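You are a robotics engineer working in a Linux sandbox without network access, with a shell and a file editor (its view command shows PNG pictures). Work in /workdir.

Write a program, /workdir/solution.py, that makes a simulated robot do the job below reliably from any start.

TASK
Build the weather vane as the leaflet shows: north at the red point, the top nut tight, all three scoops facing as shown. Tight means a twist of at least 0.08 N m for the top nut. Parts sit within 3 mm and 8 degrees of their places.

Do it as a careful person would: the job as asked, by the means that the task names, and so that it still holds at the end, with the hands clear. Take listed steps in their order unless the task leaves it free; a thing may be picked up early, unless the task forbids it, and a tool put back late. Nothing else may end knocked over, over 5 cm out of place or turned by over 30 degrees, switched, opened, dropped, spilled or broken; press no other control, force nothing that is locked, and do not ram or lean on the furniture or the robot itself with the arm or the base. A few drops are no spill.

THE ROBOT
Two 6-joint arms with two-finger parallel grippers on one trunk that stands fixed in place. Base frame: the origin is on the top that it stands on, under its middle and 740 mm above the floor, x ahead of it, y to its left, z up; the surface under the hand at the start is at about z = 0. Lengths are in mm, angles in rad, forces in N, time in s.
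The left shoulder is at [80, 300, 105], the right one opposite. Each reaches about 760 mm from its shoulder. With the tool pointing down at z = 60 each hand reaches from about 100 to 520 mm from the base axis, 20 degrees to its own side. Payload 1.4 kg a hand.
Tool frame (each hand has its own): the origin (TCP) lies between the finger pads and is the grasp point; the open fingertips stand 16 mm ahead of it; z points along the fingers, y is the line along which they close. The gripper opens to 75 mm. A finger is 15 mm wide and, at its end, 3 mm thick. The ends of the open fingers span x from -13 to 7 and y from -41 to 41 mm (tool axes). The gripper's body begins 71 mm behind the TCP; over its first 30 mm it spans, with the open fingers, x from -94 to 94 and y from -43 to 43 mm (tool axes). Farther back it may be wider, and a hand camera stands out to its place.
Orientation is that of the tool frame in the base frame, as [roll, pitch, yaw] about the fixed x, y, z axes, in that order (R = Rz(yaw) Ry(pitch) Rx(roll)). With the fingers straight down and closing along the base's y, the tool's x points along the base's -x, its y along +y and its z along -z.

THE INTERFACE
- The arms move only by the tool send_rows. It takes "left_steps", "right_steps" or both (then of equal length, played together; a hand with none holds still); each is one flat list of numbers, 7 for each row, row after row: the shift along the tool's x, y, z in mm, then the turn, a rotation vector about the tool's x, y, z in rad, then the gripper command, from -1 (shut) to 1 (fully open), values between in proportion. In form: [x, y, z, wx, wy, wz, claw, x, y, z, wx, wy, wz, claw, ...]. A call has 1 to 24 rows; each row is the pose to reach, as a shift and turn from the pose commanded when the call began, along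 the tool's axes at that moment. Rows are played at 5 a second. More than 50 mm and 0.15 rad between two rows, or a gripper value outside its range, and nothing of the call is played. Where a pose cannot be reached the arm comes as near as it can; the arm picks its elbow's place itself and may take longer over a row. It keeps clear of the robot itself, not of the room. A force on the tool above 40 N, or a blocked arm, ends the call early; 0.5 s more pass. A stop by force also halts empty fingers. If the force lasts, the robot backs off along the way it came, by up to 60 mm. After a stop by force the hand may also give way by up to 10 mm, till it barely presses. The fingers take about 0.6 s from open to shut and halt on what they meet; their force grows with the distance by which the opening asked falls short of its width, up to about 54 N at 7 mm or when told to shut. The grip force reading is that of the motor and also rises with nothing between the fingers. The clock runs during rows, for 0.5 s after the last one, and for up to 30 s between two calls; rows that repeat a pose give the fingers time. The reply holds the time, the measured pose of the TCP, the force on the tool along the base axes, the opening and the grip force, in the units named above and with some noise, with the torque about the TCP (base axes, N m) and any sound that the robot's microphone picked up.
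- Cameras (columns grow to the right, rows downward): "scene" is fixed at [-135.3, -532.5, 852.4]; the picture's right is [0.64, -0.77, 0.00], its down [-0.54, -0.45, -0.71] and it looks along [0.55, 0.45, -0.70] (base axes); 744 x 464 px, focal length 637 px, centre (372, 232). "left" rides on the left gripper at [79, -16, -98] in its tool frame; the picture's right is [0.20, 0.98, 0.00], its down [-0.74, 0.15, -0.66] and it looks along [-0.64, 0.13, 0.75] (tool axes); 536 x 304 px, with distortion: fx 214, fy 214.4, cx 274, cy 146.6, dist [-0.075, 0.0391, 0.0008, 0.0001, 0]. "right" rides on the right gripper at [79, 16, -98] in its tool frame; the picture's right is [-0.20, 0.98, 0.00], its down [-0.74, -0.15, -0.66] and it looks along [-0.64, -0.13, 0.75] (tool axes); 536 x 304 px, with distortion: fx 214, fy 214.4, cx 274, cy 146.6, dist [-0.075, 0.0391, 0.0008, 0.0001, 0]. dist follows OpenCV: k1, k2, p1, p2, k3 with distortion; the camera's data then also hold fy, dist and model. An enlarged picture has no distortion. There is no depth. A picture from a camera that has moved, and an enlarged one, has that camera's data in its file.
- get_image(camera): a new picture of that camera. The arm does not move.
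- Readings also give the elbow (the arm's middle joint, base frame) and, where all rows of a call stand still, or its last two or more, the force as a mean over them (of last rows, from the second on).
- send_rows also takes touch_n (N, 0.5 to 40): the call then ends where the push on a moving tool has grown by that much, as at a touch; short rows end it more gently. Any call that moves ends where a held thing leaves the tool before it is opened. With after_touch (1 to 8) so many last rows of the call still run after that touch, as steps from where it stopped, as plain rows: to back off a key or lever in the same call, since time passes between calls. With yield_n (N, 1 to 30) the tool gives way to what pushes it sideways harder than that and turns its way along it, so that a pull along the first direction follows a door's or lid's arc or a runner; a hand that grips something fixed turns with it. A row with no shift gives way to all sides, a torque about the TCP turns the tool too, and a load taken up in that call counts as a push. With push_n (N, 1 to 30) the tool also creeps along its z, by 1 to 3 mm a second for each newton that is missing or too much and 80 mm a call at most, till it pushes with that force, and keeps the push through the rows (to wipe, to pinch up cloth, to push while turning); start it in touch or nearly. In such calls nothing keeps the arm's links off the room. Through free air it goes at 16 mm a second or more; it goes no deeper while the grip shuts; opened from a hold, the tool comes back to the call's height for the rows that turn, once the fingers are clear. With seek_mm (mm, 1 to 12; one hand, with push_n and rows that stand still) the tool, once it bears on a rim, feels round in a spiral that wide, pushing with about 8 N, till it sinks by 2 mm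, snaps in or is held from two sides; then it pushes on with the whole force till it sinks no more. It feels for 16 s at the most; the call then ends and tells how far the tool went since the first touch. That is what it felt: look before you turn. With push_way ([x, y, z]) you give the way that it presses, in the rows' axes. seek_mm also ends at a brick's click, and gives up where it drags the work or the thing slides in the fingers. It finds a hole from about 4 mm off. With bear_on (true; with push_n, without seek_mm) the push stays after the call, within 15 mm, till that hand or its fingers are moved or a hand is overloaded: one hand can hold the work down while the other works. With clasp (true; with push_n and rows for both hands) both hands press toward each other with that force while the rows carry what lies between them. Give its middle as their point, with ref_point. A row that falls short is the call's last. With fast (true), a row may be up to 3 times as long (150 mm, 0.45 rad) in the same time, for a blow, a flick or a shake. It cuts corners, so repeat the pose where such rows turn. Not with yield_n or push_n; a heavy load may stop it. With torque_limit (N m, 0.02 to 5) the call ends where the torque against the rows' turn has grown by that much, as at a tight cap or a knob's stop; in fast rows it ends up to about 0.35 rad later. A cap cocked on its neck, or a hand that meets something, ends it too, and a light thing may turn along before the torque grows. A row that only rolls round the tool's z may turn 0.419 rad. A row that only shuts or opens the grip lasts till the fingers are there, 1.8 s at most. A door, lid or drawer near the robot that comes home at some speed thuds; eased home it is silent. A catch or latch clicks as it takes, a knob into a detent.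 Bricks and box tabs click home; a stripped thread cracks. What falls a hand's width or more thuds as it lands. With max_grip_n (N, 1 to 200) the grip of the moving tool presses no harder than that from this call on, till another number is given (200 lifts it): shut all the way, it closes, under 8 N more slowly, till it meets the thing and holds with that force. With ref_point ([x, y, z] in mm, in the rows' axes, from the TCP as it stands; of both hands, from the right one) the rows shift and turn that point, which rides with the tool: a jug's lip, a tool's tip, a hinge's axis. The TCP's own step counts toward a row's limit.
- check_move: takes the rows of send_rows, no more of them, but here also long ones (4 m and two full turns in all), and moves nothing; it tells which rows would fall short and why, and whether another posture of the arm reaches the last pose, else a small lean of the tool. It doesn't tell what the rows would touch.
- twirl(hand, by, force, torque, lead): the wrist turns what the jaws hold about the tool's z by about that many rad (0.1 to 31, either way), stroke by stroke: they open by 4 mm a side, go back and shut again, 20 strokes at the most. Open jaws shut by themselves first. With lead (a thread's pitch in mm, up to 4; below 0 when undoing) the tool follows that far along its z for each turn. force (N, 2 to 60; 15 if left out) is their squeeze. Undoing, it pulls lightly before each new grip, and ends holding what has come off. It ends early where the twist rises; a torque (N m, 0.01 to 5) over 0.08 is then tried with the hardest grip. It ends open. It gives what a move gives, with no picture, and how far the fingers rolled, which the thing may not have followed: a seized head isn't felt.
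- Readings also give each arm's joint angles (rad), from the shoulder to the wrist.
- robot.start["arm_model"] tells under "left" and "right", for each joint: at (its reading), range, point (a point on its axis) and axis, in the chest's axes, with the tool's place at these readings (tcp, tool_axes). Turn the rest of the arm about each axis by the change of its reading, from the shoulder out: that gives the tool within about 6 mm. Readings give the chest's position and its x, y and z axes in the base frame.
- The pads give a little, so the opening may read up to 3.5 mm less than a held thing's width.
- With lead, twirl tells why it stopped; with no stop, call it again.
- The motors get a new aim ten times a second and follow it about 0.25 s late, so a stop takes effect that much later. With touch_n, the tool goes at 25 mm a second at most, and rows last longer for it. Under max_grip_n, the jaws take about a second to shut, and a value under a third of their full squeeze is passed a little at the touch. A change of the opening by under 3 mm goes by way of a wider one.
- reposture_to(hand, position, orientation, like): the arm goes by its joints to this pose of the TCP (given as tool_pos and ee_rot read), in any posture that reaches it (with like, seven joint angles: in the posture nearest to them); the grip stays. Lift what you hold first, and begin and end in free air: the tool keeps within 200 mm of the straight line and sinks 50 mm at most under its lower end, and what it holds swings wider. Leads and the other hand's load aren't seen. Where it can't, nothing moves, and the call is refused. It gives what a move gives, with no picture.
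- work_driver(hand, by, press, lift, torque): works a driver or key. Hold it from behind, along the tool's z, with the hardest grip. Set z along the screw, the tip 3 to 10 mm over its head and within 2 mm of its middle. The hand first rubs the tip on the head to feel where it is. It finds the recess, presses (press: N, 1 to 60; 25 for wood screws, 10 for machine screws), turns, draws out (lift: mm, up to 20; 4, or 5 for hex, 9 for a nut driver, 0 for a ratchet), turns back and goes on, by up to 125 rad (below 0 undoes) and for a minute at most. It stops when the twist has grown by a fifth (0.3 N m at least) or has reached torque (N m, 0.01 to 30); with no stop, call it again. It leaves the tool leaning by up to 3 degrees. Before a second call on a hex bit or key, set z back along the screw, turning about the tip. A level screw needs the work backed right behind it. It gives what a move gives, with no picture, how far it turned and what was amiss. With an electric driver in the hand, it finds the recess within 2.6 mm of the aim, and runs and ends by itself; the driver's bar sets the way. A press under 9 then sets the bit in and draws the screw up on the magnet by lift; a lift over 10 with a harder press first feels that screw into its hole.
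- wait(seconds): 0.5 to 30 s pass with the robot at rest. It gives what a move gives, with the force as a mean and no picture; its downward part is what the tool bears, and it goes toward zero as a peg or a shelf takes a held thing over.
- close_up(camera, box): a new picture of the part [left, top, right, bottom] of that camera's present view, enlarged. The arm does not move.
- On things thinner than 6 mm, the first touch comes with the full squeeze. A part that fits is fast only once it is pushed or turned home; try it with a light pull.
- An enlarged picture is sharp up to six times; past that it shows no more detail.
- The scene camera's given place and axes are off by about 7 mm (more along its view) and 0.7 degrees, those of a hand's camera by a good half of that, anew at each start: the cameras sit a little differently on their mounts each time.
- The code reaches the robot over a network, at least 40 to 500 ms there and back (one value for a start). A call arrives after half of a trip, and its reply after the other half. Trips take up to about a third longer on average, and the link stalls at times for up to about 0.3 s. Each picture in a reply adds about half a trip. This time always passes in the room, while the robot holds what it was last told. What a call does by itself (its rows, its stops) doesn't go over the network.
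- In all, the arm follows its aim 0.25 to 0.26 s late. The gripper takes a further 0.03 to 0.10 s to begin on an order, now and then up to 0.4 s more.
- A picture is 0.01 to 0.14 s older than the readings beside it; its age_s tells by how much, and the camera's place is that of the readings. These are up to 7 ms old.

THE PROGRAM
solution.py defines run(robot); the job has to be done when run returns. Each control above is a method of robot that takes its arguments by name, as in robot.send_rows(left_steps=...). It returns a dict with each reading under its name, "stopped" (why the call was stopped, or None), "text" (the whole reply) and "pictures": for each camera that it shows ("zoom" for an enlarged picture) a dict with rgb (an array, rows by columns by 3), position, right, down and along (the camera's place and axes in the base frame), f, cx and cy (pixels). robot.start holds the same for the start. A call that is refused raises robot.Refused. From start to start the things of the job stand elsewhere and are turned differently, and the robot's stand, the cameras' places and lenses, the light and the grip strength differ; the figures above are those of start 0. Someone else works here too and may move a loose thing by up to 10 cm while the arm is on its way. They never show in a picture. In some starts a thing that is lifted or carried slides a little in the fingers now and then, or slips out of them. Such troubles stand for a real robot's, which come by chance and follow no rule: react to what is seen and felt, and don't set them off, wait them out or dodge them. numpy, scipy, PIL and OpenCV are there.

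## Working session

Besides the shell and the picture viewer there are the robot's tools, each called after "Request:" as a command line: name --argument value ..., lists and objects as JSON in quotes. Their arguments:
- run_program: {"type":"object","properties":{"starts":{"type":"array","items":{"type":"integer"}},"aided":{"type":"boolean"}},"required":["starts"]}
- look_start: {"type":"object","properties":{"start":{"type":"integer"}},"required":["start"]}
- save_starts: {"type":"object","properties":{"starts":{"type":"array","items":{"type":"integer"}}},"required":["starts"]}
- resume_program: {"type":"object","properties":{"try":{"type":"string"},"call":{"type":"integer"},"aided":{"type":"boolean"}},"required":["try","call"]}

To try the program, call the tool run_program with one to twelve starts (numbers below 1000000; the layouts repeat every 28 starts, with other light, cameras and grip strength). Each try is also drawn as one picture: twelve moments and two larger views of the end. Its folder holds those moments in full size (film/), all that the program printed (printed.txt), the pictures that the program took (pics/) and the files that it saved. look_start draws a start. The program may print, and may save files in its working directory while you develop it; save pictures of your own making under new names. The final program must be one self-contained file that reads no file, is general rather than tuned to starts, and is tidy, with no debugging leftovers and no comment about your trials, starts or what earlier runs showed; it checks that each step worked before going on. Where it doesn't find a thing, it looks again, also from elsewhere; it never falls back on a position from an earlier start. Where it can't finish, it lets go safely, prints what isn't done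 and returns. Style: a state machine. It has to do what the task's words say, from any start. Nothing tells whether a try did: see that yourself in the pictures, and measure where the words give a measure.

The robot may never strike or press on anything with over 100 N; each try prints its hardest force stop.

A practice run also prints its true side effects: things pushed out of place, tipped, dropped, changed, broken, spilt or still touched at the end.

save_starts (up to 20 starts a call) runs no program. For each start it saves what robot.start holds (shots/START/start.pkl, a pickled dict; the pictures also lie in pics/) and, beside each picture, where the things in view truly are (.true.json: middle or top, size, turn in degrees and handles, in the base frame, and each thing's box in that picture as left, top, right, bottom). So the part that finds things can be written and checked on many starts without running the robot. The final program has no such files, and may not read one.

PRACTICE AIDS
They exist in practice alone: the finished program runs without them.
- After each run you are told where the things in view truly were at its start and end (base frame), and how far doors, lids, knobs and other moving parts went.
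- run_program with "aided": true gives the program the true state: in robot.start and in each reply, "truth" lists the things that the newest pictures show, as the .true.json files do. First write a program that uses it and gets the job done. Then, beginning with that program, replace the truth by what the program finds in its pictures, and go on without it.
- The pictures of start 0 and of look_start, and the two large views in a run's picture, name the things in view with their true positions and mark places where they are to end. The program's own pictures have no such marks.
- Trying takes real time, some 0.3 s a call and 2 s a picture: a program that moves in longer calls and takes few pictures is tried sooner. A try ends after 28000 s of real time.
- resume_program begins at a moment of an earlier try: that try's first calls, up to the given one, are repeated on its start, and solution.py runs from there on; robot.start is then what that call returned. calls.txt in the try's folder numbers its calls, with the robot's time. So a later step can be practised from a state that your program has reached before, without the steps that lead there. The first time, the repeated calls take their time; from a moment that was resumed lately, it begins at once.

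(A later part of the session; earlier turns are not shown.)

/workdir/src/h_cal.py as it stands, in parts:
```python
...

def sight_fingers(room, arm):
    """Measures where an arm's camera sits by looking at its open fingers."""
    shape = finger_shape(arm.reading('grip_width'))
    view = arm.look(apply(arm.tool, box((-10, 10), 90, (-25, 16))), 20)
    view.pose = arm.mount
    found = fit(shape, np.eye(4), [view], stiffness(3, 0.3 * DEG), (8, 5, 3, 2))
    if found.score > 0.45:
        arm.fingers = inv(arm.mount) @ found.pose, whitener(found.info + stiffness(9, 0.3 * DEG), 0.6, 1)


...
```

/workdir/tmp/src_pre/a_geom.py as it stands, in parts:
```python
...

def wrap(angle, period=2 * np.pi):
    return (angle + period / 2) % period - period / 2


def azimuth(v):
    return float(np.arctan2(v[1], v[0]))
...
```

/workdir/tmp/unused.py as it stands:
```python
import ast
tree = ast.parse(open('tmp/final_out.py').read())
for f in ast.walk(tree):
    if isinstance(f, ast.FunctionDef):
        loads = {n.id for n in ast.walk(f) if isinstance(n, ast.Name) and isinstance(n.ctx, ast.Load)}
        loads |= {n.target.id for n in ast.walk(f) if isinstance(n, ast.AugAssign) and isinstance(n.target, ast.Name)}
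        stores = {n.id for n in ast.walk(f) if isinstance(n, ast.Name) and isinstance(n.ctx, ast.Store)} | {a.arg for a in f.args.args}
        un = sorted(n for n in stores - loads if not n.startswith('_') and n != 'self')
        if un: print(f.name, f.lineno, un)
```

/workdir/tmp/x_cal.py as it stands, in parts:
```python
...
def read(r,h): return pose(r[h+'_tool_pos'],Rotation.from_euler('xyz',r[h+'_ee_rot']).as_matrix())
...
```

```bash
cd /workdir; cat src/f_arm.py src/g_room.py
```

```text
# ---------------------------------------------------------------- moving an arm

class Setback(Exception):
    """A step went wrong; the job may go on after a new look."""


class Refusal(Setback):
    """The robot would not make a move that was planned."""


# Spreads of an arm's errors: six joint zeros, the pose of its foot and the pose of its camera.
SPREADS = np.r_[np.array([0.4, 0.5, 1.5, 2, 2, 2.5]) * DEG, 6, 4, 2.5, np.array([0.2, 0.4, 0.2]) * DEG,
                3, 3, 3, np.array([0.2, 0.3, 0.2]) * DEG]
USUAL_ERRORS = np.r_[np.zeros(10), -0.85 * DEG, np.zeros(7)]
JOINT_SPRINGS = np.array([80, 80, 80, 10, 10, 10]) * 1000.0


class Link:
    """The robot and its latest readings, which both arms share."""

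    def __init__(self, robot):
        self.robot = robot
        self.note(robot.start)

    def note(self, reply):
        self.readings = reply
        self.poses = {name: pose(reply[f'{name}_tool_pos'],
                                 Rotation.from_euler('xyz', reply[f'{name}_ee_rot']).as_matrix())
                      for name in ('left', 'right')}


class Arm:
    """One arm. Joint angles are as read; poses are true ones unless they are called read."""

    def __init__(self, link, name):
        self.link, self.name, self.side = link, name, 1 if name == 'left' else -1
        self.aim, self.opening = self.read_pose(), 75.0
        view = View(link.robot.start['pictures'][name])
        palm = view.log[int(view.centre[1] + 1.3 * PALM * view.f):-8, view.size[0] // 3:-view.size[0] // 3]
        self.cast = np.median(palm[..., ::2] - palm[..., 1:2], (0, 1))
        self.mount, self.lens = inv(self.aim) @ view.pose, (view.f, view.centre + 0.5, view.size)
        self.errors, self.sightings, self.fingers = USUAL_ERRORS.copy(), [], None
        self.held, self.grip = None, np.eye(4)

    def reading(self, what):
        return self.link.readings[f'{self.name}_{what}']

    def read_pose(self):
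        return self.link.poses[self.name]

    @property
    def q(self):
        return inverse(self.side, self.read_pose())

    @property
    def tool(self):
        return self.tool_at(self.q)

    @property
    def aimed(self):
        """Where the tool would be if it had followed its command."""
        return self.tool_at(inverse(self.side, self.aim))

    @property
    def empty(self):
        return self.reading('grip_width') < 1.2

    def foot(self, errors):
        return shifted(turned_about(np.eye(4), np.array([60, 300 * self.side, 60]), errors[9:12]), errors[6:9])

    def tool_at(self, q, errors=None):
        errors = self.errors if errors is None else errors
        return self.foot(errors) @ forward(self.side, q + errors[:6] + sag(self.side, q))

    def camera(self, errors=None):
        """The camera's pose in the tool's frame."""
        errors = self.errors if errors is None else errors
        return nudged(self.mount, errors[12:])

    def joints(self, T):
        q = inverse(self.side, inv(self.foot(self.errors)) @ T) - self.errors[:6]
        return q - sag(self.side, q)

    def load(self, opening=None):
        """Balls round the hand and round what it holds, in the tool's frame."""
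        balls = hand_balls(self.side, self.reading('grip_width') if opening is None else opening)
        return np.vstack([balls, placed(self.held.shape.filling, self.grip)]) if self.held else balls

    def balls(self, q, load):
        """Centres (n, balls, 3) and radii of the load's balls and then of the links', for joint angles (n, 6)."""
        q = np.atleast_2d(q)
        shoulder, elbow, wrist, cuff, tool = chain(self.side, q + self.errors[:6] + sag(self.side, q))
        links = [wrist + cuff @ [x, 0, -WRIST] for x in (70, 40)]
        links += [wrist + t * (elbow - wrist) for t in (0, 0.2, 0.4, 0.6, 0.8)]
        links += [elbow + t * (shoulder - elbow) for t in (0, 0.2, 0.4, 0.6, 0.8)]
        centres = apply(self.foot(self.errors), np.concatenate([carried(load, tool), np.stack(links, 1)], 1))
        return centres, np.r_[load[:, 3], 38, 38, 45, 42, 42, 42, 50, 52, 45, 42, 42, 45]

    def body(self, q=None, load=None):
        """Balls (x, y, z, radius) round the whole arm, at one or more postures."""
        centres, radii = self.balls(self.q if q is None else q, self.load() if load is None else load)
        return np.c_[centres.reshape(-1, 3), np.tile(radii, len(centres))]

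    def steps(self, read_poses):
        """The arguments of a call that has one row for each read pose."""
        claw = np.clip(self.opening / 37.5 - 1, -1, 1)
        rows, turn = [], np.zeros(3)
        for step in inv(self.aim) @ np.array(read_poses):
            short = rotvec(step)
            turn = short if norm(short - turn) < np.pi else short - 2 * np.pi * unit(short)
            rows += [*step[:3, 3], *turn, claw]
        return {f'{self.name}_steps': [float(value) for value in rows]}

    def play(self, read_poses, rest=0, **options):
        """Plays one row for each read pose. Returns why the robot stopped, if it did."""
        read_poses = list(read_poses) + [read_poses[-1]] * rest
        if not np.isfinite(read_poses).all():
            raise Setback(f'the {self.name} arm cannot reach that far')
        for first in range(0, len(read_poses), 24):
            chunk = read_poses[first:first + 24]
            reply = self.link.robot.send_rows(**self.steps(chunk), **options)
            self.link.note(reply)
            self.aim = chunk[-1]
            if reply['stopped'] or 'out of reach' in reply['text']:
                self.aim = self.read_pose()
                return reply['stopped'] or 'out of reach'
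        return None

    def allows(self, route):
        """Whether the robot, which keeps clear of itself, would go along a route of joint angles."""
        poses = self.rows(route, 12)
        picks = np.unique(np.linspace(0, len(poses) - 1, 24).astype(int))
        return 'fall short' not in self.link.robot.check_move(**self.steps([poses[i] for i in picks]))['text']

    def rows(self, route, pace):
        """Read poses along a route of joint angles, eased at both ends, at most pace mm apart."""
        route = np.vstack([inverse(self.side, self.aim), route])
        fine = np.vstack([np.linspace(a, b, 12, endpoint=False) for a, b in zip(route, route[1:])] + [route[-1]])
        poses = forward(self.side, fine)
        shifts = np.linalg.norm(np.diff(poses[:, :3, 3], axis=0), axis=1)
        turns = Rotation.from_matrix(poses[1:, :3, :3] @ poses[:-1, :3, :3].transpose(0, 2, 1)).magnitude()
        clock = np.r_[0, np.cumsum(np.maximum(shifts / pace, turns / min(0.135, pace / 150)) + 1e-9)]
        speeds = np.r_[0.5, np.ones(int(np.ceil(clock[-1])) - 1), 0.5] if clock[-1] > 1 else np.ones(1)
        ticks = np.cumsum(speeds) / speeds.sum() * clock[-1]
        return list(forward(self.side, np.stack([np.interp(ticks, clock, column) for column in fine.T], -1)))

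    def follow(self, route, pace=40, rest=0):
        """Goes along a route of joint angles through free air; if something is in the way, it stops pushing."""
        stopped = self.play(self.rows(route, pace), rest)
        miss = difference(self.aim, self.read_pose())
        if not stopped and (norm(miss[:3]) > 20 or norm(miss[3:]) > 6 * DEG):
            stopped = self.play(self.rows([self.q], 10), 2) or 'it touches something'
        if stopped:
            raise Setback(f'the {self.name} arm was held up ({stopped})')

    def line(self, T):
        """Joint angles along the straight way to a pose."""
        start = self.aimed
        step = difference(T, start)
        count = int(max(norm(step[:3]) / 15, norm(step[3:]) / 0.08)) + 1
        route = self.joints(np.array([nudged(start, step * k / count) for k in range(1, count + 1)]))
        if slack(route).min() < 0:
            raise Setback(f'the {self.name} arm cannot reach that far')
        return route

    def glide(self, T, pace=15, rest=0):
        self.follow(self.line(T), pace, rest)

    def settle(self, T, within=0.8, tries=2):
        """Brings the tool to a pose close by, making up for the friction in the joints."""
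        for _ in range(tries):
            miss = difference(T, self.tool)
            if norm(miss[:3]) < within and norm(miss[3:]) < within * DEG:
                break
            self.glide(nudged(self.aimed, 0.7 * miss), 6, 2)

    def pressing(self, T, point, force):
        """The read pose to command so that the tool, held at T by what it touches at point, pushes with force."""
        q = self.joints(T)
        tools = forward(self.side, q + np.vstack([np.zeros(6), 1e-4 * np.eye(6)]))
        places = tools @ np.r_[apply(inv(T), point), 1]
        torques = (places[1:, :3] - places[0, :3]) @ force / 1e-4
        return forward(self.side, q + torques / JOINT_SPRINGS)

    def set_jaws(self, opening, rest=0, **options):
        self.opening = opening
        self.play([self.aim], rest, **options)

    def blind(self, local):
        """Which points, given in the camera's frame, are out of its picture or behind the open hand."""
        f, centre, size = self.lens
        pixels = local[..., :2] / np.maximum(local[..., 2:], 1) * f + centre
        mask = np.ones(size[::-1], np.uint8)
        mask[14:int(centre[1] + PALM * f) - 6, 20:-20] = 0
        for *place, radius in placed(finger_pair(75), inv(self.camera())):
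            spot = np.array(place[:2]) / place[2] * f + centre
            cv2.circle(mask, tuple(spot.astype(int)), int(radius / place[2] * f + 7), 1, -1)
        pixels = np.clip(np.nan_to_num(pixels), 0, size - 1).astype(int)
        return mask[pixels[..., 1], pixels[..., 0]] > 0

    def look(self, points=None, border=12):
        """A picture of the hand's camera, enlarged round the points if there are any."""
        f, centre, size = self.lens
        if points is None:
            picture = self.link.robot.get_image(camera=self.name)['pictures'][self.name]
        else:
            local = apply(inv(self.tool @ self.camera()), points)
            flat = local[:, :2] / np.maximum(local[:, 2:], 20)
            square = np.minimum(np.sum(flat ** 2, 1, keepdims=True), 2)
            pixels = np.clip(flat * (1 - 0.075 * square + 0.039 * square ** 2) * f + centre, 0, size)
            low, high = pixels.min(0), pixels.max(0)
            half = np.clip(np.max(((high - low) / 2 + border) / size), 0.09, 0.5) * size
            middle = np.clip((low + high) / 2, half, size - half)
            frame = [int(round(value)) for value in (*(middle - half), *(middle + half))]
            picture = self.link.robot.close_up(camera=self.name, box=frame)['pictures']['zoom']
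        view = View(picture, self.cast)
        self.link.poses[self.name] = view.pose @ inv(self.mount)
        view.pose = self.tool @ self.camera()
        return view


# ---------------------------------------------------------------- the room and ways through it

class Thing:
    def __init__(self, kind, shape, T=None):
        self.kind, self.shape, self.pose = kind, shape, T
        self.info, self.fitted, self.last = stiffness(3, 3 * DEG), False, None
        self.tries = []

    def moved(self, move):
        return Thing(self.kind, self.shape, move @ self.pose)

    def note(self, found):
        """Takes over a fit, allowing for the error in the camera's pose."""
        self.pose = found.pose
        spread = np.linalg.inv(found.info + stiffness(8, 0.3)) + np.linalg.inv(stiffness(1.8, 1.2 * DEG))
        self.info = np.linalg.inv(spread)
        self.last = self.centre

    def shunning(self, arm, tools):
        """The cost of tool poses like those by which an arm has tried to take it before."""
        costs = np.zeros(len(tools))
        for side, T, cost in self.tries:
            apart = np.linalg.norm((tools - T)[:, :3] * [105, 105, 105, 1], axis=(1, 2))
            costs += (side == arm.side) * cost * np.maximum(1 - apart / 100, 0)
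        return costs

    @property
    def centre(self):
        return apply(self.pose, self.shape.middle)

    @property
    def corners(self):
        return apply(self.pose, np.vstack(self.shape.corners))


class Cloud:
    """Balls (x, y, z, radius) as an obstacle."""

    def __init__(self, balls):
        sizes = np.ceil(2 * np.log2(np.maximum(balls[:, 3], 4)))
        self.groups = [(cKDTree(balls[sizes == size, :3]), balls[sizes == size, 3].max()) for size in np.unique(sizes)]
        self.low, self.high = (balls[:, :3] - balls[:, 3:]).min(0), (balls[:, :3] + balls[:, 3:]).max(0)

    def gap(self, points, within):
        gap = np.linalg.norm(np.maximum(np.maximum(self.low - points, points - self.high), 0), axis=-1)
        near = gap < within
        if near.any():
            gap[near] = np.min([tree.query(points[near])[0] - radius for tree, radius in self.groups], 0)
        return gap


class Router:
    """Searches a way between two postures that keeps the wanted clearance and height, except close to its ends."""

    LEVERS = np.array([380, 400, 330, 220, 170, 110])

    def __init__(self, room, arm, goal, wanted):
        self.room, self.arm, self.wanted = room, arm, wanted
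        self.load, self.obstacles = arm.load(), room.obstacles(arm)
        self.ends = np.array([inverse(arm.side, arm.aim), goal])
        self.at_ends = self.measures(self.ends) - [1.5, 3]

    def measures(self, q):
        centres, radii = self.arm.balls(q, self.load)
        gaps = self.room.clearance(self.arm, q, self.load, self.obstacles, self.wanted[0] + 2)
        return np.c_[gaps, (centres[..., 2] - radii).min(1)]

    def length(self, way):
        return np.linalg.norm(np.diff(way, axis=0) * self.LEVERS, axis=1).sum()

    def free(self, way):
        for spacing in (110, 18):
            q = np.vstack([np.linspace(a, b, int(self.length([a, b]) / spacing) + 2)[1:] for a, b in zip(way, way[1:])])
            away = np.linalg.norm((q[:, None] - self.ends) * self.LEVERS, axis=2)
            needed = np.minimum((self.at_ends + away[..., None] * [0.08, 0.25]).min(1), self.wanted)
            if np.any(self.measures(q) < needed):
                return False
        return True

    @staticmethod
    def raised(q, by):
        return np.clip(q + by * np.array([0, -1, -0.3, 0.3, 0, 0]), REACH_LOW, REACH_HIGH)

    def search(self):
        """Tries plain arcs first, and then grows a tree of ways from either end."""
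        (start, goal), random, rises = self.ends, self.room.random, (0.1, 0.25, 0.5, 0.8)
        arcs = [[start, goal]]
        arcs += [[start, self.raised((start + goal) / 2, by), goal] for by in (0.1, 0.2, 0.35, 0.5, 0.7)]
        arcs += [[start, self.raised(start, a), self.raised(goal, b), goal] for a in rises for b in rises]
        for way in sorted(arcs, key=self.length):
            if self.free(way):
                return way
        trees = [[start]], [[goal]]
        for turn, spread in enumerate(np.linspace(0.1, 0.5, 300)):
            own, other = trees if turn % 2 else trees[::-1]
            branch = own[random.integers(len(own))]
            stride = random.normal(0, spread, 6) * [0.8, 0.6, 0.8, 0.8, 0.6, 0.6]
            tip = self.raised(branch[-1] + stride, random.uniform(0, spread))
            if self.free([branch[-1], tip]):
                own.append(branch + [tip])
                for rest in sorted(other, key=lambda way: self.length([tip, way[-1]]))[:2]:
                    if self.free([tip, rest[-1]]):
                        way = own[-1] + rest[::-1]
                        return self.shortened(way if turn % 2 else way[::-1])
        return None

    def shortened(self, way):
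        for i in range(len(way) - 2, 0, -1):
            if self.free([way[i - 1], way[i + 1]]):
                del way[i]
        return way


TRUNK = Block(box((-250, 55), 116, (0, 800)))
FEET = Block(*(box((-30, 112), (y - 104, y + 104), (0, 8)) for y in (-300, 300)))
BOARD = box((-135, 215), 900, (-BOARD_TOP, 0))
RACKS = Shape([(box((RACK_X - 10, RACK_X + 10), span, (0, RACK_TOP)), 'wood') for span in ((150, 420), (-395, -165))]
              + [(lathe([(4, 0), (4, 20)], 12) + peg, 'wood') for peg in ((-60, 160, 0), (30, 270, 0))])
TRAY = Block(box((-25, 95), (455, 580), (-11, 12)), box((-20, 88), (468, 565), (0, 58)))
# The leaflet stands somewhere within its span, and always covers its core.
LEAFLET_FRONT, LEAFLET_SPAN, LEAFLET_CORE = 226.0, (-80.0, 475.0), (35.0, 360.0)
ARROW_SWEEP = Block(lathe([(91, 85), (91, 120)], 24))
ROTOR_SWEEP = Block(lathe([(90, 127), (90, 190)], 24))
# Until the base is found, anything may stand in this space.
UNKNOWN = Block(np.vstack([box((150, 900), 1600, (0, 175)), box((600, 900), 1600, (0, 300))]))
HEADROOM = 82.0


def leaflet_block(span):
    foot, top = box((LEAFLET_FRONT, 450), span, (-11, -11)), box((LEAFLET_FRONT + 109, 450), span, (270, 270))
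    return Block(np.vstack([foot, top]))


class Room:
    """What stands where, and how far an arm keeps from it."""

    def __init__(self, arms):
        self.arms, self.things, self.base = arms, [Thing(kind, SHAPES[kind]) for kind in ORDER], None
        self.fixtures = [Thing('trunk', TRUNK, np.eye(4))]
        self.random = np.random.default_rng(0)

    def set_base(self, T):
        """The racks, the leaflet and the ball's tray stand round the base on and by its board."""
        self.base = Thing('base', BASE, T)
        self.racks = Thing('racks', RACKS, T)
        self.board = Thing('board', Block(BOARD), T)
        self.leaflet = Thing('leaflet', None, T)
        around = [self.fixtures[0], Thing('feet', FEET, np.eye(4)), Thing('tray', TRAY, T)]
        self.fixtures = [*around, self.base, self.racks, self.board, self.leaflet]
        self.clutter = [*around, Thing('leaflet', leaflet_block(LEAFLET_CORE), T)]
        self.bound_leaflet()

    def bound_leaflet(self):
        """The leaflet stands somewhere behind the board, but it ends short of any part that lies beside it."""
        right, left = LEAFLET_SPAN
        for thing in self.things:
            corners = np.zeros((1, 3)) if thing.pose is None else apply(inv(self.leaflet.pose), thing.corners)
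            if corners[:, 0].max() > LEAFLET_FRONT + 20 and corners[:, 1].max() < 30:
                right = max(right, corners[:, 1].max() + 15)
        self.leaflet.shape = leaflet_block((right, left))

    def in_the_open(self, eye, places, clutter=None):
        """Which places lie neither in nor behind the robot's foot, the tray or the leaflet."""
        backs = [(thing.shape, inv(thing.pose)) for thing in clutter or self.clutter]
        return ~np.any([shape.hides(apply(back, eye), apply(back, places), -4) for shape, back in backs], 0)

    def floor(self, points):
        """Height of the compass disc, the board or the table under points."""
        local = apply(inv(self.board.pose), points)[..., :2]
        board = np.all((local > BOARD.min(0)[:2]) & (local < BOARD.max(0)[:2]), -1)
        disc = np.linalg.norm(points[..., :2] - self.base.pose[:2, 3], axis=-1) < 79
        return BOARD_TOP * board + DISC_TOP * disc

    def part(self, kind):
        return next(thing for thing in self.things if thing.kind == kind)

    def rotor(self):
        """The wheel and the scoops on it."""
        return [thing for thing in self.things if thing.fitted and thing.kind in ('wheel', 'scoop')]

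    def about_mast(self, yaw):
        return self.base.pose @ spin(yaw) @ inv(self.base.pose)

    def other(self, arm):
        return self.arms[arm is self.arms[0]]

    def obstacles(self, arm=None, but=()):
        """All that stands about, and the second arm if the first is named."""
        held = [a.held for a in self.arms]
        found = [t for t in self.fixtures + self.things if t.pose is not None and t not in held and t not in but]
        if self.part('arrow').fitted and self.part('arrow') not in but:
            found.append(Thing('sweep', ARROW_SWEEP, self.base.pose))
        return found + ([self.bulk(self.other(arm).body())] if arm else [])

    @staticmethod
    def bulk(balls):
        return Thing('arm', Cloud(balls + [0, 0, 0, 10]), np.eye(4))

    @staticmethod
    def gaps(centres, radii, obstacles, within=30):
        """Least distance from the obstacles and from the table of each set of balls."""
        gap = np.minimum((centres[..., 2] - radii).min(1), within)
        low, high = (centres - radii[:, None]).min((0, 1)), (centres + radii[:, None]).max((0, 1))
        for thing in obstacles:
            if isinstance(thing.shape, Block):
                outside = np.maximum(np.maximum(low - thing.centre, thing.centre - high), 0)
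                if norm(outside) > norm(thing.shape.half) + within:
                    continue
            gap = np.minimum(gap, (thing.shape.gap(apply(inv(thing.pose), centres), radii + within) - radii).min(1))
        return gap

    def clearance(self, arm, q, load, obstacles, within=30):
        """How far the arm, in each posture, keeps from the obstacles and its hand from its own links."""
        if not len(q):
            return np.zeros(0)
        centres, radii = arm.balls(q, load)
        hand, sizes = centres[:, :len(load):3], radii[:len(load):3]
        foot = np.maximum(np.hypot(hand[..., 0] - 60, np.abs(hand[..., 1]) - 300) - 64, hand[..., 2] - 165)
        upper = np.linalg.norm(hand[:, :, None] - centres[:, None, -5:], axis=-1).min(2) - 55
        return np.minimum(self.gaps(centres, radii, obstacles, within), (np.minimum(foot, upper) - sizes).min(1))

    def route(self, arm, goal):
        """Joint angles that take an arm to a posture, high above the loose things and clear of the rest; or None."""
        for wanted in ((16, HEADROOM), (10, 50), (5, 0)):
            route = Router(self, arm, goal, wanted).search()
            if route is not None:
                return np.array(route[1:])
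        return None

    def travel(self, arm, goal, opening=None, onward=()):
        """Takes an arm to a posture, with the jaws at an opening, provided that it could go onward from there."""
        opening = arm.opening if opening is None else opening
        if opening < arm.opening:
            arm.set_jaws(opening)
        route = self.route(arm, goal)
        if route is None and self.send_away(self.other(arm)):
            route = self.route(arm, goal)
        if route is None:
            raise Setback(f'no free way for the {arm.name} arm')
        if len(onward) and not arm.allows(np.vstack([route, onward])):
            raise Refusal(f'the {arm.name} arm would come too close to the robot')
        arm.follow(route, 30 if arm.held else 45, 2 * (opening == arm.opening))
        if opening > arm.opening:
            arm.set_jaws(opening)

    @staticmethod
    def parking(arm):
        return np.array([0.45 * arm.side, -0.35, 1.6, 1.1, 0, 0])

    def park(self, arm):
        route = self.route(arm, self.parking(arm))
        if route is None:
            raise Setback(f'no free way for the {arm.name} arm')
        arm.follow(route)

    def send_away(self, arm):
        """Parks an arm, unless it is parked or holds a part. Returns whether it has moved."""
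        idle = not arm.held and np.abs(arm.q - self.parking(arm)).max() > 0.1
        if idle:
            self.park(arm)
        return idle

    def make_way(self, arm, postures, load):
        """Sends the second arm away if it is near the postures that an arm is going to take."""
        if self.gaps(*arm.balls(postures, load), [self.bulk(self.other(arm).body())]).min() < 18:
            self.send_away(self.other(arm))

    def screen(self, view, but=()):
        """Tells a view what may block its sight."""
        things = [t for t in self.obstacles(but=but) if isinstance(t.shape, Shape)]
        view.blockers = [(t.shape, t.pose, 0.5) for t in things]
        view.blockers += [(a.held.shape, a.tool @ a.grip, 0.5) for a in self.arms if a.held and a.held not in but]
        view.balls = np.vstack([a.body(load=hand_balls(a.side, a.reading('grip_width'))) for a in self.arms])
        view.balls = view.balls[np.linalg.norm(view.balls[:, :3] - view.eye, axis=1) > view.balls[:, 3] + 3]
        return view

    def viewpoint(self, arm, points, eyes, costs, busy=None, margin=20, taste=None, subject=()):
        """The posture that puts an arm's camera at the cheapest of the eyes from which the points are in sight.

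        busy are the balls of the second arm where it is going to be; taste gives the cost of postures;
        the things of the subject do not count as hiding the points.
        """
        count, camera = len(eyes), arm.camera()
        aslant = np.c_[self.random.uniform(-0.6, 0.6, count), self.random.uniform(-0.45, -0.1, count), np.ones(count)]
        sight = unit(points.mean(0) - eyes)
        across = np.cross(Z, sight) + self.random.normal(0, 0.8, (count, 3))

        def triad(first, second):
            third = unit(np.cross(first, second))
            return np.stack([first, np.cross(third, first), third], -1)

        tools = np.tile(np.eye(4), (count, 1, 1))
        tools[:, :3, :3] = triad(sight, across) @ triad(unit(aslant) @ camera[:3, :3].T, Y).transpose(0, 2, 1)
        tools[:, :3, 3] = eyes - tools[:, :3, :3] @ camera[:3, 3]
        q = arm.joints(tools)
        load = arm.load(75)
        good = comfort(q) > 0.02
        lowest = (tools[:, 2, :3] @ load[::4, :3].T - load[::4, 3]).min(1) + tools[:, 2, 3]
        if any(thing.pose is None for thing in self.things):
            good &= lowest > HEADROOM + 10
        costs = costs + np.maximum(HEADROOM + 10 - lowest, 0) / 80
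        q, tools, eyes = q[good], tools[good], eyes[good]
        blind = arm.blind((points - eyes[:, None]) @ (tools[:, :3, :3] @ camera[:3, :3]))
        plain = costs[good] + 0.12 * np.linalg.norm(q - arm.q, axis=1) + (taste(q) if taste else 0)
        order = np.argsort(plain + 4 * blind.mean(1))
        busy = self.other(arm).body() if busy is None else busy
        obstacles = self.obstacles() + [self.bulk(busy)]
        if self.rotor():
            obstacles.append(Thing('sweep', ROTOR_SWEEP, self.base.pose))
        solid = [t for t in self.obstacles(but=subject) if isinstance(t.shape, Shape)]
        best, best_cost, tried = None, np.inf, 0
        for first in range(0, min(len(order), 1200), 30):
            batch = order[first:first + 30]
            if tried > 80 or plain[batch[0]] + 4 * blind[batch[0]].mean() > best_cost:
                break
            batch = batch[self.clearance(arm, q[batch], load[-45:], obstacles, margin + 1) > margin]
            for i in batch[self.clearance(arm, q[batch], load, obstacles, margin + 1) > margin]:
                hidden, tried = blind[i] | behind_balls(busy, eyes[i], points), tried + 1
                for thing in solid:
                    back = inv(thing.pose)
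                    hidden |= thing.shape.hides(apply(back, eyes[i]), apply(back, points), -0.5)
                if plain[i] + 4 * hidden.mean() < best_cost:
                    best, best_cost = q[i], plain[i] + 4 * hidden.mean()
        return best

    def visit(self, arm, *wishes, **more):
        """Takes an arm, with open fingers, to a viewpoint. Returns whether there is one."""
        q = self.viewpoint(arm, *wishes, **more)
        if q is not None:
            self.travel(arm, q, 75)
        return q is not None

    def around(self, point, distances, elevations, count=6000):
        """Eyes round a point, with their bearings, their elevations and their distances."""
        bearing = self.random.uniform(-np.pi, np.pi, count)
        elevation, distance = self.random.uniform(*elevations, count), self.random.uniform(*distances, count)
        ways = np.c_[np.cos(bearing) * np.cos(elevation), np.sin(bearing) * np.cos(elevation), np.sin(elevation)]
        return point + ways * distance[:, None], bearing, elevation, distance
```

```bash
cd /workdir; python3 - <<'EOF'
import re
p='src/a_geom.py'; s=open(p).read()
old='''def wrap(angle, period=2 * np.pi):
    return (angle + period / 2) % period - period / 2


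'''
assert old in s; open(p,'w').write(s.replace(old,''))
p='src/h_cal.py'; s=open(p).read()
s=s.replace('def sight_fingers(room, arm):','def sight_fingers(arm):').replace('sight_fingers(room, arm)','sight_fingers(arm)')
open(p,'w').write(s)
EOF
python3 tmp/final.py | grep -v "unused local"; python3 tmp/unused.py; diff <(cat tmp/src_028/h_cal.py tmp/src_028/i_find.py) <(cat src/h_cal.py src/i_find.py) | head -220
```

```text
2961 lines; longest 120
undefined []
unused globals ['run']
unused attrs []
gap 149 ['within']
11c11
< def sight_fingers(room, arm):
---
> def sight_fingers(arm):
76c76,77
<     start = np.concatenate([base[:2, 3], [azimuth(base[:3, 0])]] + [(a.errors - USUAL_ERRORS) / SPREADS for a in room.arms])
---
>     known = [(arm.errors - USUAL_ERRORS) / SPREADS for arm in room.arms]
>     start = np.concatenate([base[:2, 3], [azimuth(base[:3, 0])], *known])
87,88c88,89
<         sight_fingers(room, arm)
<     room.fixtures.append(Thing('unknown', Block(np.vstack([box((150, 900), 1600, (0, 175)), box((600, 900), 1600, (0, 300))])), np.eye(4)))
---
>         sight_fingers(arm)
>     room.fixtures.append(Thing('unknown', UNKNOWN, np.eye(4)))
115c116,117
<         if not room.visit(arm, points, eyes, distance / 400, margin=22 if sure else 29, taste=sameness if sure else None):
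---
>         margin, taste = (22, sameness) if sure else (29, None)
>         if not room.visit(arm, points, eyes, distance / 400, margin=margin, taste=taste):
151a154,157
> # The score, least and share of a fit that count as finding a part; one without colour needs more.
> EVIDENCE = {'sleeve': (0.55, 0.45, 0.55), 'arrow': (0.42, 0.3, 0.4), 'wheel': (0.42, 0.3, 0.4),
>             **dict.fromkeys(HUES, (0.33, 0, 0.33))}
> # The part of the table that is searched.
154d159
< 
249c254,255
<     return [places[i] for i in np.argsort(-areas) if 110 < areas[i] < 6000 and room.in_the_open(view.eye, places[[i]])[0]][:4]
---
>     sized = [i for i in np.argsort(-areas) if 110 < areas[i] < 6000]
>     return [places[i] for i in sized if room.in_the_open(view.eye, places[[i]])[0]][:4]
258c264,265
<     points = points[(np.abs(local[:, :2].max(1)) > 10) & (np.linalg.norm(points - view.eye, axis=1) < 600) & allowed(points)]
---
>     off_border, in_range = np.abs(local[:, :2].max(1)) > 10, np.linalg.norm(points - view.eye, axis=1) < 600
>     points = points[off_border & in_range & allowed(points)]
268c275,276
<             places.append((lead.score - rest[4] - 0.08 * (kind == 'sleeve' and rest[0] != 0), apply(lead.pose, shape.middle)))
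---
>             merit = lead.score - rest[4] - 0.08 * (kind == 'sleeve' and rest[0] != 0)
>             places.append((merit, apply(lead.pose, shape.middle)))
308c316
<     """Seen from the front, the inner edge of a scoop's rim passes for its dome; the rim then lies outside the outline."""
---
>     """From the front, the inner edge of a scoop's rim may pass for its dome; the rim is then outside the outline."""
345,346c353,355
<         merit = found.score * min(1, found.share / 0.45) + colour(found.pose) - oddness - overlap(room, shape, found.pose)
<         fits.append((merit - 0.01 * abs(difference(found.pose, anchor)[2]), oddness, found))
---
>         merit = found.score * min(1, found.share / 0.45) + colour(found.pose) - oddness
>         merit -= overlap(room, shape, found.pose) + 0.01 * abs(difference(found.pose, anchor)[2])
>         fits.append((merit, oddness, found))
373,375c382,384
<     needed = {'sleeve': (0.55, 0.45, 0.55), 'arrow': (0.42, 0.3, 0.4), 'wheel': (0.42, 0.3, 0.4)}.get(thing.kind, (0.33, 0, 0.33))
<     if (np.greater((found.score, found.least, found.share), needed).all() and colour_share(view, thing.kind, found.pose) > 0.55
<             and overflow(view, thing.kind, found.pose) < 0.17 and overlap(room, thing.shape, found.pose) < 0.15):
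---
>     clear = np.greater((found.score, found.least, found.share), EVIDENCE[thing.kind]).all()
>     if (clear and colour_share(view, thing.kind, found.pose) > 0.55 and overflow(view, thing.kind, found.pose) < 0.17
>             and overlap(room, thing.shape, found.pose) < 0.15):
```

```bash
cd /workdir; cat src/d_fit.py src/e_kin.py
```

```text
# ---------------------------------------------------------------- pictures and fitting

def behind_balls(balls, eye, points):
    """Which points cannot be seen from eye for the balls (x, y, z, radius)."""
    rays, centres = points - eye, balls[:, :3] - eye
    length = np.linalg.norm(rays, axis=1)
    rays = rays / length[:, None]
    middle = unit(rays.mean(0))
    distance = np.linalg.norm(centres, axis=1)
    cone = np.arccos(min(1, (rays @ middle).min())) + np.arcsin(np.minimum(balls[:, 3] / distance, 1))
    near = (centres @ middle > distance * np.cos(np.minimum(cone, np.pi))) & (distance > balls[:, 3])
    along = rays @ centres[near].T
    inside = distance[near] ** 2 - along ** 2 < balls[near, 3] ** 2
    return np.any(inside & (along > 0) & (along < length[:, None]), 1)


# Below this slope a hand's camera shows the hand itself.
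PALM = 0.42
# What an edge counts for where it cannot be seen.
UNSEEN = 0.15


class View:
    """A picture without distortion, the pose of its camera, and what may block the sight."""

    def __init__(self, picture, cast=(0, 0)):
        rgb = np.ascontiguousarray(picture['rgb'], np.uint8)
        self.f, self.centre = float(picture['f']), np.array([picture['cx'], picture['cy']], float) - 0.5
        if 'dist' in picture:
            given = np.array([[self.f, 0, self.centre[0]], [0, picture['fy'], self.centre[1]], [0, 0, 1]])
            ideal = np.array([[self.f, 0, self.centre[0]], [0, self.f, self.centre[1]], [0, 0, 1]])
            rgb = cv2.undistort(rgb, given, np.asarray(picture['dist'], float), None, ideal)
        self.rgb = rgb
        self.size = np.array(rgb.shape[1::-1])
        self.log = np.log(cv2.GaussianBlur(rgb.astype(np.float32), (0, 0), 0.7) + 14)
        axes = np.c_[picture['right'], picture['down'], picture['along']]
        self.pose = pose(picture['position'], Rotation.from_matrix(axes).as_matrix())
        self.cast, self.blockers, self.balls = cast, [], np.zeros((0, 4))
        self.known, self.layers = np.zeros(rgb.shape[:2], bool), {}

    @property
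    def eye(self):
        return self.pose[:3, 3]

    def chroma(self):
        """The colour of each pixel against grey, as log(red / green) and log(blue / green)."""
        chroma = self.log[..., ::2] - self.log[..., 1:2] - np.float32(self.cast)
        plain = np.abs(chroma).max(2) < 0.14
        return chroma - (np.median(chroma[plain], 0) if plain.mean() > 0.1 else 0)

    def project(self, points):
        local = apply(inv(self.pose), points)
        return local[..., :2] / np.maximum(local[..., 2:], 1e-3) * self.f + self.centre

    def rays(self, pixels):
        flat = (np.asarray(pixels, float) - self.centre) / self.f
        return unit(np.concatenate([flat, np.ones_like(flat[..., :1])], -1)) @ self.pose[:3, :3].T

    def on_level(self, pixels, z):
        rays = self.rays(pixels)
        return self.eye + rays * (z - self.eye[2]) / np.minimum(rays[..., 2:], -1e-3)

    def sees(self, points, border=3):
        pixels = self.project(points)
        seen = np.all((pixels > border) & (pixels < self.size - 1 - border), 1)
        seen &= pixels[:, 1] < self.centre[1] + PALM * self.f
        seen &= (points - self.eye) @ self.pose[:3, 2] > 20
        for shape, T, margin in self.blockers:
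            if seen.any():
                back = inv(T)
                seen[seen] = ~shape.hides(apply(back, self.eye), apply(back, points[seen]), margin)
        if seen.any():
            seen[seen] = ~behind_balls(self.balls, self.eye, points[seen])
        return seen

    def sample(self, image, pixels):
        pixels = pixels.astype(np.float32)
        return cv2.remap(image, pixels[..., 0], pixels[..., 1], cv2.INTER_LINEAR, borderMode=cv2.BORDER_REPLICATE)

    def edges(self, shrink, tone, sector):
        """How clearly the shrunk picture shows an edge of this tone that faces this way, from 0 to 1."""
        if shrink not in self.layers:
            def shrunk(image):
                return cv2.resize(image, None, fx=shrink, fy=shrink, interpolation=cv2.INTER_AREA)

            small = cv2.GaussianBlur(shrunk(self.log), (0, 0), 0.8)
            slopes = [cv2.Sobel(small, cv2.CV_32F, *d, scale=0.25) for d in ((1, 0), (0, 1))]
            self.layers[shrink] = (*slopes, shrunk(self.known.astype(np.float32)) > 0.3)
        if (shrink, tone, sector) not in self.layers:
            (gx, gy, known), angle = self.layers[shrink], sector * np.pi / 8
            fall, across = -(gx * np.cos(angle) + gy * np.sin(angle)), gy * np.cos(angle) - gx * np.sin(angle)
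            size = np.maximum(fall @ CONTRASTS[tone], 0) if tone else np.sqrt(np.mean(fall ** 2, 2))
            size = size ** 2 / (size ** 2 + 0.05 ** 2 + 2 * np.mean(across ** 2, 2))
            self.layers[shrink, tone, sector] = np.where(known, UNSEEN, size).astype(np.float32)
        return self.layers[shrink, tone, sector]


class Trace:
    """The visible edges of a shape in one view, with the picture's edges across each of them."""

    def __init__(self, shape, T, view, reach, most=260, whole=False):
        eye = apply(inv(T), view.eye)
        index, toned = shape.outline(eye)
        keep = view.sees(apply(T, shape.points[index])) | whole
        index, toned, self.share = index[keep], toned[keep], keep.sum() / max(len(keep), 1)
        lifted = shape.points[index] + 0.05 * shape.outward[index]
        keep = ~shape.hides(eye, lifted + 0.3 * unit(eye - lifted), -0.02)
        index, toned = index[keep], toned[keep]
        points = apply(T, shape.points[index])
        pixels = view.project(points)
        along = view.project(points + shape.along[index] @ T[:3, :3].T) - pixels
        total = np.cumsum(np.linalg.norm(along, axis=1))
        self.view, self.count = view, 0
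        if len(index) < 4 or total[-1] < 12:
            return
        marks = np.linspace(0, total[-1], int(min(most, total[-1] / 2.5)) + 1)[:-1] + 1
        pick = np.unique(np.searchsorted(total, marks))
        index, toned, points, pixels, along = index[pick], toned[pick], points[pick], pixels[pick], unit(along[pick])
        beside = shape.points[index] + 0.5 * shape.outward[index]
        toned &= (shape.sharp[index] == 2) | ~shape.hides(eye, beside + 200 * unit(beside - eye))
        normal = along[:, ::-1] * [1, -1]
        out = view.project(points + 0.2 * shape.outward[index] @ T[:3, :3].T) - pixels
        normal *= np.where(np.sum(normal * out, 1) < 0, -1, 1)[:, None]
        self.count, self.index, self.local = len(index), index, shape.points[index]
        self.pixels, self.normal = pixels, normal
        self.weight = np.where(toned, 1.0, 0.5)
        self.scale = view.f / np.median((points - view.eye) @ view.pose[:3, 2])
        self.tones = np.where(toned, shape.tone[index], 0)
        self.swelling = (toned & (shape.sharp[index] != 2)) * self.scale
        if reach:
            self.search(along, self.tones, int(np.clip(reach * self.scale, 4, 70)))

    def search(self, along, tones, reach):
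        steps = np.arange(-reach - 2, reach + 3)
        line = self.pixels[:, None] + steps[:, None] * self.normal[:, None]
        profile = sum(self.view.sample(self.view.log, line + k * along[:, None]) for k in (-1.5, 0, 1.5)) / 3
        fall = profile[:, :-2] - profile[:, 2:]
        plain = np.sqrt(np.mean(fall ** 2, 2))
        signed = np.einsum('nkc,nc->nk', fall, CONTRASTS[tones])
        edge = np.where(tones[:, None] > 0, np.maximum(signed, 0), plain)
        left, middle, right = edge[:, :-2], edge[:, 1:-1], edge[:, 2:]
        peak = np.where((middle > left) & (middle >= right), middle, 0)
        best = np.argsort(-peak, 1)[:, :5]
        left, middle, right, peak = (np.take_along_axis(a, best, 1) for a in (left, middle, right, peak))
        bend = np.minimum(left - 2 * middle + right, -1e-6)
        self.offsets = best - reach + np.clip(0.5 * (left - right) / bend, -1, 1)
        floor = 0.03 + 1.5 * np.median(plain)
        self.strength = peak ** 2 / (peak ** 2 + floor ** 2) * (peak / (peak[:, :1] + 1e-6)) ** 0.3

    def residuals(self, T, swell, blur):
        """Misfit of each sample in pixels, its weight, and its change with a nudge of T and with swell."""
        view = self.view
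        points = apply(T, self.local)
        local = apply(inv(view.pose), points)
        flat = local[:, :2] / local[:, 2:]
        moved = np.sum((flat * view.f + view.centre - self.pixels) * self.normal, 1) + swell * self.swelling
        gaps = self.offsets - moved[:, None]
        likely = self.strength * np.exp(-0.5 * (gaps / blur) ** 2)
        best = likely.argmax(1)[:, None]
        pull = np.c_[self.normal, -np.sum(self.normal * flat, 1)] * (view.f / local[:, 2:]) @ view.pose[:3, :3].T
        return (np.take_along_axis(gaps, best, 1)[:, 0], likely.max(1) * self.weight,
                np.c_[pull, np.cross(points - T[:3, 3], pull), self.swelling])


class Fit:
    """A fitted pose and how well it is known.

    score tells how far the pictures bear out its edges, least the same for the edges that run in
    the worst direction, and share how much of it is in sight.
    """

    def __init__(self, T, score=0.0, info=np.zeros((6, 6)), share=0.0, least=0.0):
        self.pose, self.score, self.info, self.share, self.least = T, score, info, share, least


def fit(shape, start, views, prior, reaches=(6, 3, 1.5), most=260, anchor=None):
    """Moves a shape from start until its edges lie on those in the views.

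    prior is the information that holds it to anchor (start, if none is given); reaches are the
    distances in mm over which edges are sought, round by round. Sheen and blur make an outline
    look a little wider or narrower than it is, so this swell is fitted too.
    """
    T, anchor, swell = start, start if anchor is None else anchor, 0.0
    held = np.pad(prior, (0, 1)) + np.diag([0] * 6 + [0.22 ** -2])
    for reach in reaches:
        traces = [t for t in (Trace(shape, T, view, reach, most) for view in views) if t.count]
        if not traces:
            return Fit(start)
        for share in (0.6, 0.45, 0.3, 0.2):
            info, pull = np.zeros((7, 7)), np.zeros(7)
            for trace in traces:
                blur = max(share * reach * trace.scale, 1.0)
                gap, weight, change = trace.residuals(T, swell, blur)
                weight = weight / (blur ** 2 * max(1, trace.count / 40))
                info += (change.T * weight) @ change
                pull += change.T @ (weight * gap)
            step = np.linalg.solve(info + held, pull - held @ np.r_[difference(T, anchor), swell])
            T, swell = nudged(T, step[:6]), np.clip(swell + step[6], -0.6, 0.6)
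    support = np.concatenate([t.residuals(T, swell, max(1.0, 0.3 * t.scale))[1] for t in traces])
    weight = np.concatenate([t.weight for t in traces])
    facing = (np.vstack([t.normal for t in traces]) @ ring(1, 0, 16)[:8, :2].T) ** 4
    info = info[:6, :6] - np.outer(info[6, :6], info[6, :6]) / (info + held)[6, 6]
    return Fit(T, support.sum() / weight.sum(), info, max(t.share for t in traces),
               np.min(support @ facing / (weight @ facing + 0.5)))


def best_fit(shape, starts, views, prior, anchor=None, tries=24, good=0.7, reaches=(4, 2.5, 1.5, 1), bonus=None):
    """The best fit from the starts, shaken until it is good, as edges are easily mistaken for their neighbours.

    bonus tells what else than its edges speaks for a pose.
    """
    anchor, random = starts[0] if anchor is None else anchor, np.random.default_rng(1)

    @functools.cache
    def merit(found):
        step = difference(found.pose, anchor)
        return found.score - 0.002 * step @ prior @ step + (bonus(found.pose) if bonus else 0)

    best = max((fit(shape, start, views, prior, reaches, anchor=anchor) for start in starts), key=merit)
    for _ in range(tries):
        if best.score > good:
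            break
        spread = np.linalg.cholesky(np.linalg.inv(prior + best.info * random.choice([3e-4, 2e-3])))
        start = nudged(best.pose, 1.3 * spread @ random.normal(size=6))
        best = max(best, fit(shape, start, views, prior, reaches, anchor=anchor), key=merit)
    return best


def slide(shape, starts, view, reach, keep=3, grain=1.2, level=False, allowed=None):
    """Slides each starting pose across the view, or level with the table, up to reach mm; returns the best few.

    allowed tells of places whether the shape's middle may be there.
    """
    depth = (np.mean([apply(T, shape.middle) for T in starts], 0) - view.eye) @ view.pose[:3, 2]
    if depth < 30:
        return []
    shrink = min(1.0, 1.25 ** round(np.log(depth / view.f / grain) / np.log(1.25)))
    lens = np.diag([view.f * shrink, view.f * shrink, 1])
    lens[:2, 2] = (view.centre + 0.5) * shrink - 0.5
    lens = lens @ view.pose[:3, :3].T
    steps, span, found = grain * (np.eye(3) if level else view.pose[:3, :3])[:, :2], int(np.ceil(reach / grain)), []
    offsets = np.moveaxis(np.mgrid[-span:span + 1, -span:span + 1][::-1], 0, -1) @ steps.T
    mask = allowed(apply(starts[0], shape.middle) + offsets.reshape(-1, 3)).reshape(offsets.shape[:2]) if allowed else 1
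    for T in starts:
        trace = Trace(shape, T, view, None, 130, level)
        if trace.count < 8:
            continue
        warps = np.tile(np.c_[lens @ steps, Z], (trace.count, 1, 1))
        warps[:, :, 2] = (apply(T, trace.local) - steps @ [span, span] - view.eye) @ lens.T
        sectors = np.round(np.arctan2(trace.normal[:, 1], trace.normal[:, 0]) * 8 / np.pi).astype(int)
        total = np.zeros((2 * span + 1,) * 2, np.float32)
        for warp, sector, tone, weight in zip(warps, sectors, trace.tones, trace.weight):
            edges = cv2.warpPerspective(view.edges(shrink, tone, sector % (16 if tone else 8)), warp, total.shape,
                                        flags=cv2.WARP_INVERSE_MAP | cv2.INTER_NEAREST, borderValue=UNSEEN)
            cv2.scaleAdd(edges, weight, total, total)
        total *= mask
        best = np.unravel_index(total.argmax(), total.shape)
        found.append(Fit(shifted(T, offsets[best]), float(total[best]) / (trace.weight.sum() + 6)))
    return sorted(found, key=lambda f: -f.score)[:keep]

# ---------------------------------------------------------------- the arms' build

UPPER_ARM, FOREARM, WRIST, HAND = 264.0, np.array([245.0, 0, 60]), 74.0, np.array([44.0, 0, 166.3])
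DOWN = np.diag([-1.0, 1, -1])
# Joints as used here: heading, shoulder, elbow, wrist pitch, wrist yaw, roll.
LOWEST = np.array([-2.58, -1.535, 0.035, -1.535, -1.535, -2.059])
HIGHEST = np.array([2.58, 2.059, 3.054, 1.535, 1.535, 2.059])
REACH_LOW, REACH_HIGH = np.r_[-2.0, -0.75, LOWEST[2:] + 0.06], np.r_[2.0, HIGHEST[1:] - 0.06]


def about(axis, angles):
    """Rotation matrices about the x, y or z axis (0, 1 or 2), one for each angle."""
    out = np.zeros(np.shape(angles) + (3, 3))
    i, k = (axis + 1) % 3, (axis + 2) % 3
    out[..., axis, axis] = 1
    out[..., i, i] = out[..., k, k] = np.cos(angles)
    out[..., k, i] = np.sin(angles)
    out[..., i, k] = -out[..., k, i]
    return out


def chain(side, q):
    """Shoulder, elbow, wrist, the wrist's rotation and the tool's pose for joint angles q (..., 6)."""
    q = np.moveaxis(np.asarray(q, float), -1, 0)
    R = about(2, q[0])
    shoulder = np.array([60, 300 * side, 105]) + 20 * R[..., 0]
    R = R @ about(1, q[1])
    elbow = shoulder + UPPER_ARM * R[..., 2]
    R = R @ about(1, q[2] - np.pi / 2)
    wrist = elbow + R @ FOREARM
    cuff = R @ about(1, q[3] - np.pi / 2)
    R = cuff @ about(0, q[4]) @ about(2, q[5]) @ DOWN
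    tool = np.zeros(R.shape[:-2] + (4, 4))
    tool[..., :3, :3], tool[..., :3, 3], tool[..., 3, 3] = R, wrist - WRIST * cuff[..., 2] + R @ HAND, 1
    return shoulder, elbow, wrist, cuff, tool


def forward(side, q):
    return chain(side, q)[4]


def inverse(side, T):
    """Joint angles for tool poses T (..., 4, 4); nan where the arm is too short."""
    R = T[..., :3, :3]
    reach = T[..., :3, 3] - R @ HAND - [60, 300 * side, 105]
    heading = np.arctan2(reach[..., 1], reach[..., 0])
    R = about(2, -heading) @ R @ DOWN
    pitch = np.arctan2(R[..., 0, 2], R[..., 2, 2])
    yaw = -np.arcsin(np.clip(R[..., 1, 2], -1, 1))
    roll = np.arctan2(R[..., 1, 0], R[..., 1, 1])
    out = np.hypot(reach[..., 0], reach[..., 1]) - 20 + WRIST * np.sin(pitch)
    up = reach[..., 2] + WRIST * np.cos(pitch)
    span = np.hypot(out, up)
    cosine = (UPPER_ARM ** 2 + span ** 2 - FOREARM @ FOREARM) / (2 * UPPER_ARM * span)
    shoulder = np.arctan2(out, up) - np.arccos(np.where(np.abs(cosine) < 1, cosine, np.nan))
    fore = np.arctan2(FOREARM[2], FOREARM[0]) - np.arctan2(up - UPPER_ARM * np.cos(shoulder),
                                                           out - UPPER_ARM * np.sin(shoulder))
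    return np.stack([heading, shoulder, fore - shoulder + np.pi / 2, pitch - fore + np.pi / 2, yaw, roll], -1)


def slack(q):
    """How far the joints are from their ends, at the least."""
    return np.nan_to_num(np.minimum(q - LOWEST, HIGHEST - q).min(-1), nan=-1)


def comfort(q):
    """How far the joints are inside the range that is planned with."""
    return np.nan_to_num(np.minimum(q - REACH_LOW, REACH_HIGH - q).min(-1), nan=-1)


def leaning(position, heading, lean):
    """A tool pose whose fingers point down, leant forward along heading, and close across it."""
    return pose(position, rot(Z * heading) @ rot(-Y * lean) @ DOWN)


def sag(side, q):
    """How far the weight of the links bends each joint beyond its reading."""
    shoulder, elbow, wrist, cuff, tool = chain(side, q)
    axes, position = tool[..., :3, :3], tool[..., :3, 3]
    knuckle = position - axes @ HAND
    weights = [(1.3, (shoulder + elbow) / 2), (1.0, (elbow + wrist) / 2), (0.45, wrist + cuff @ [30, 0, -59]),
               (0.4, knuckle), (0.7, position + axes @ [-35, 0, -90])]
    joints = [(shoulder, cuff[..., 1], 0.06), (elbow, cuff[..., 1], 0.17), (wrist, cuff[..., 1], 0.13),
              (knuckle, cuff[..., 0], 0.75), (knuckle, -axes[..., 2], 0.1)]
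    bends = [np.zeros(np.shape(q)[:-1])]
    for i, (point, axis, give) in enumerate(joints):
        moment = sum(mass * (centre - point) for mass, centre in weights[i:])
        bends.append(give * DEG * 0.00981 * (moment[..., 0] * axis[..., 1] - moment[..., 1] * axis[..., 0]))
    return np.stack(bends, -1)


def finger_shape(opening):
    """The two fingers as the hand's camera sees them."""
    tip = np.array([[7, 0, 16], [7, 1.25, 16], [-4.5, 0, 16], [-4.5, 2.25, 16], [-18.2, 0, 3],
                    [8.8, 0, -25], [6.8, 8.5, -25], [-33.2, 0, -25], [-33.2, 8, -25]])
    root = np.array([[6.3, 0.1, 3], [-17.7, 0.1, 2.5], [16.8, 1.5, -56], [7.3, 24, -56], [-63.2, 1.5, -56],
                     [-63.2, 22.5, -56]])
    return Shape([((part + [0, opening / 2, 0]) * [1, way, 1], 'dark') for part in (tip, root) for way in (1, -1)],
                 crease=np.pi)


def finger_balls():
    """Balls (x, y, z, radius) that fill one finger whose pad lies in the plane y = 0."""
    balls = []
    for z in (14.5, 12, 9, 5.5, 1.5, -3, -8, -14, -21, -29, -38, -48, -58):
        back = np.interp(z, [-58, -40, -20, 3, 16], [-90, -50, -31, -17, -5])
        radius = np.interp(z, [-58, -20, 0, 16], [13.5, 6, 2.8, 1.6])
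        count = int(np.ceil((8 - back - 2 * radius) / (1.4 * radius + 1))) + 1
        balls += [(x, radius, z, radius) for x in np.linspace(back + radius, 8 - radius, count)]
    return np.array(balls)


FINGER_BALLS = finger_balls()
BODY_BALLS = np.array([(x, y, -80, 12) for x in np.linspace(-84, -4, 6) for y in np.linspace(-33, 33, 5)]
                      + [(-44, 0, z, 32) for z in (-105, -130, -155, -180)] + [(-82, 0, -100, 18)]
                      + [(x, 0, -112 + x / 7, 10) for x in (-5, 10, 25, 40, 55)])


def finger_pair(opening):
    finger = FINGER_BALLS + [0, opening / 2, 0, 0]
    return np.vstack([finger, finger * [1, -1, 1, 1]])


def hand_balls(side, opening):
    return np.vstack([finger_pair(opening), BODY_BALLS, [(83, -16 * side, -104, 19)]])


def placed(balls, T):
    return np.c_[apply(T, balls[:, :3]), balls[:, 3]]


def carried(balls, poses):
    """The centres (n, balls, 3) of balls that are carried to each of n poses."""
    return balls[:, :3] @ poses[:, :3, :3].transpose(0, 2, 1) + poses[:, None, :3, 3]
```

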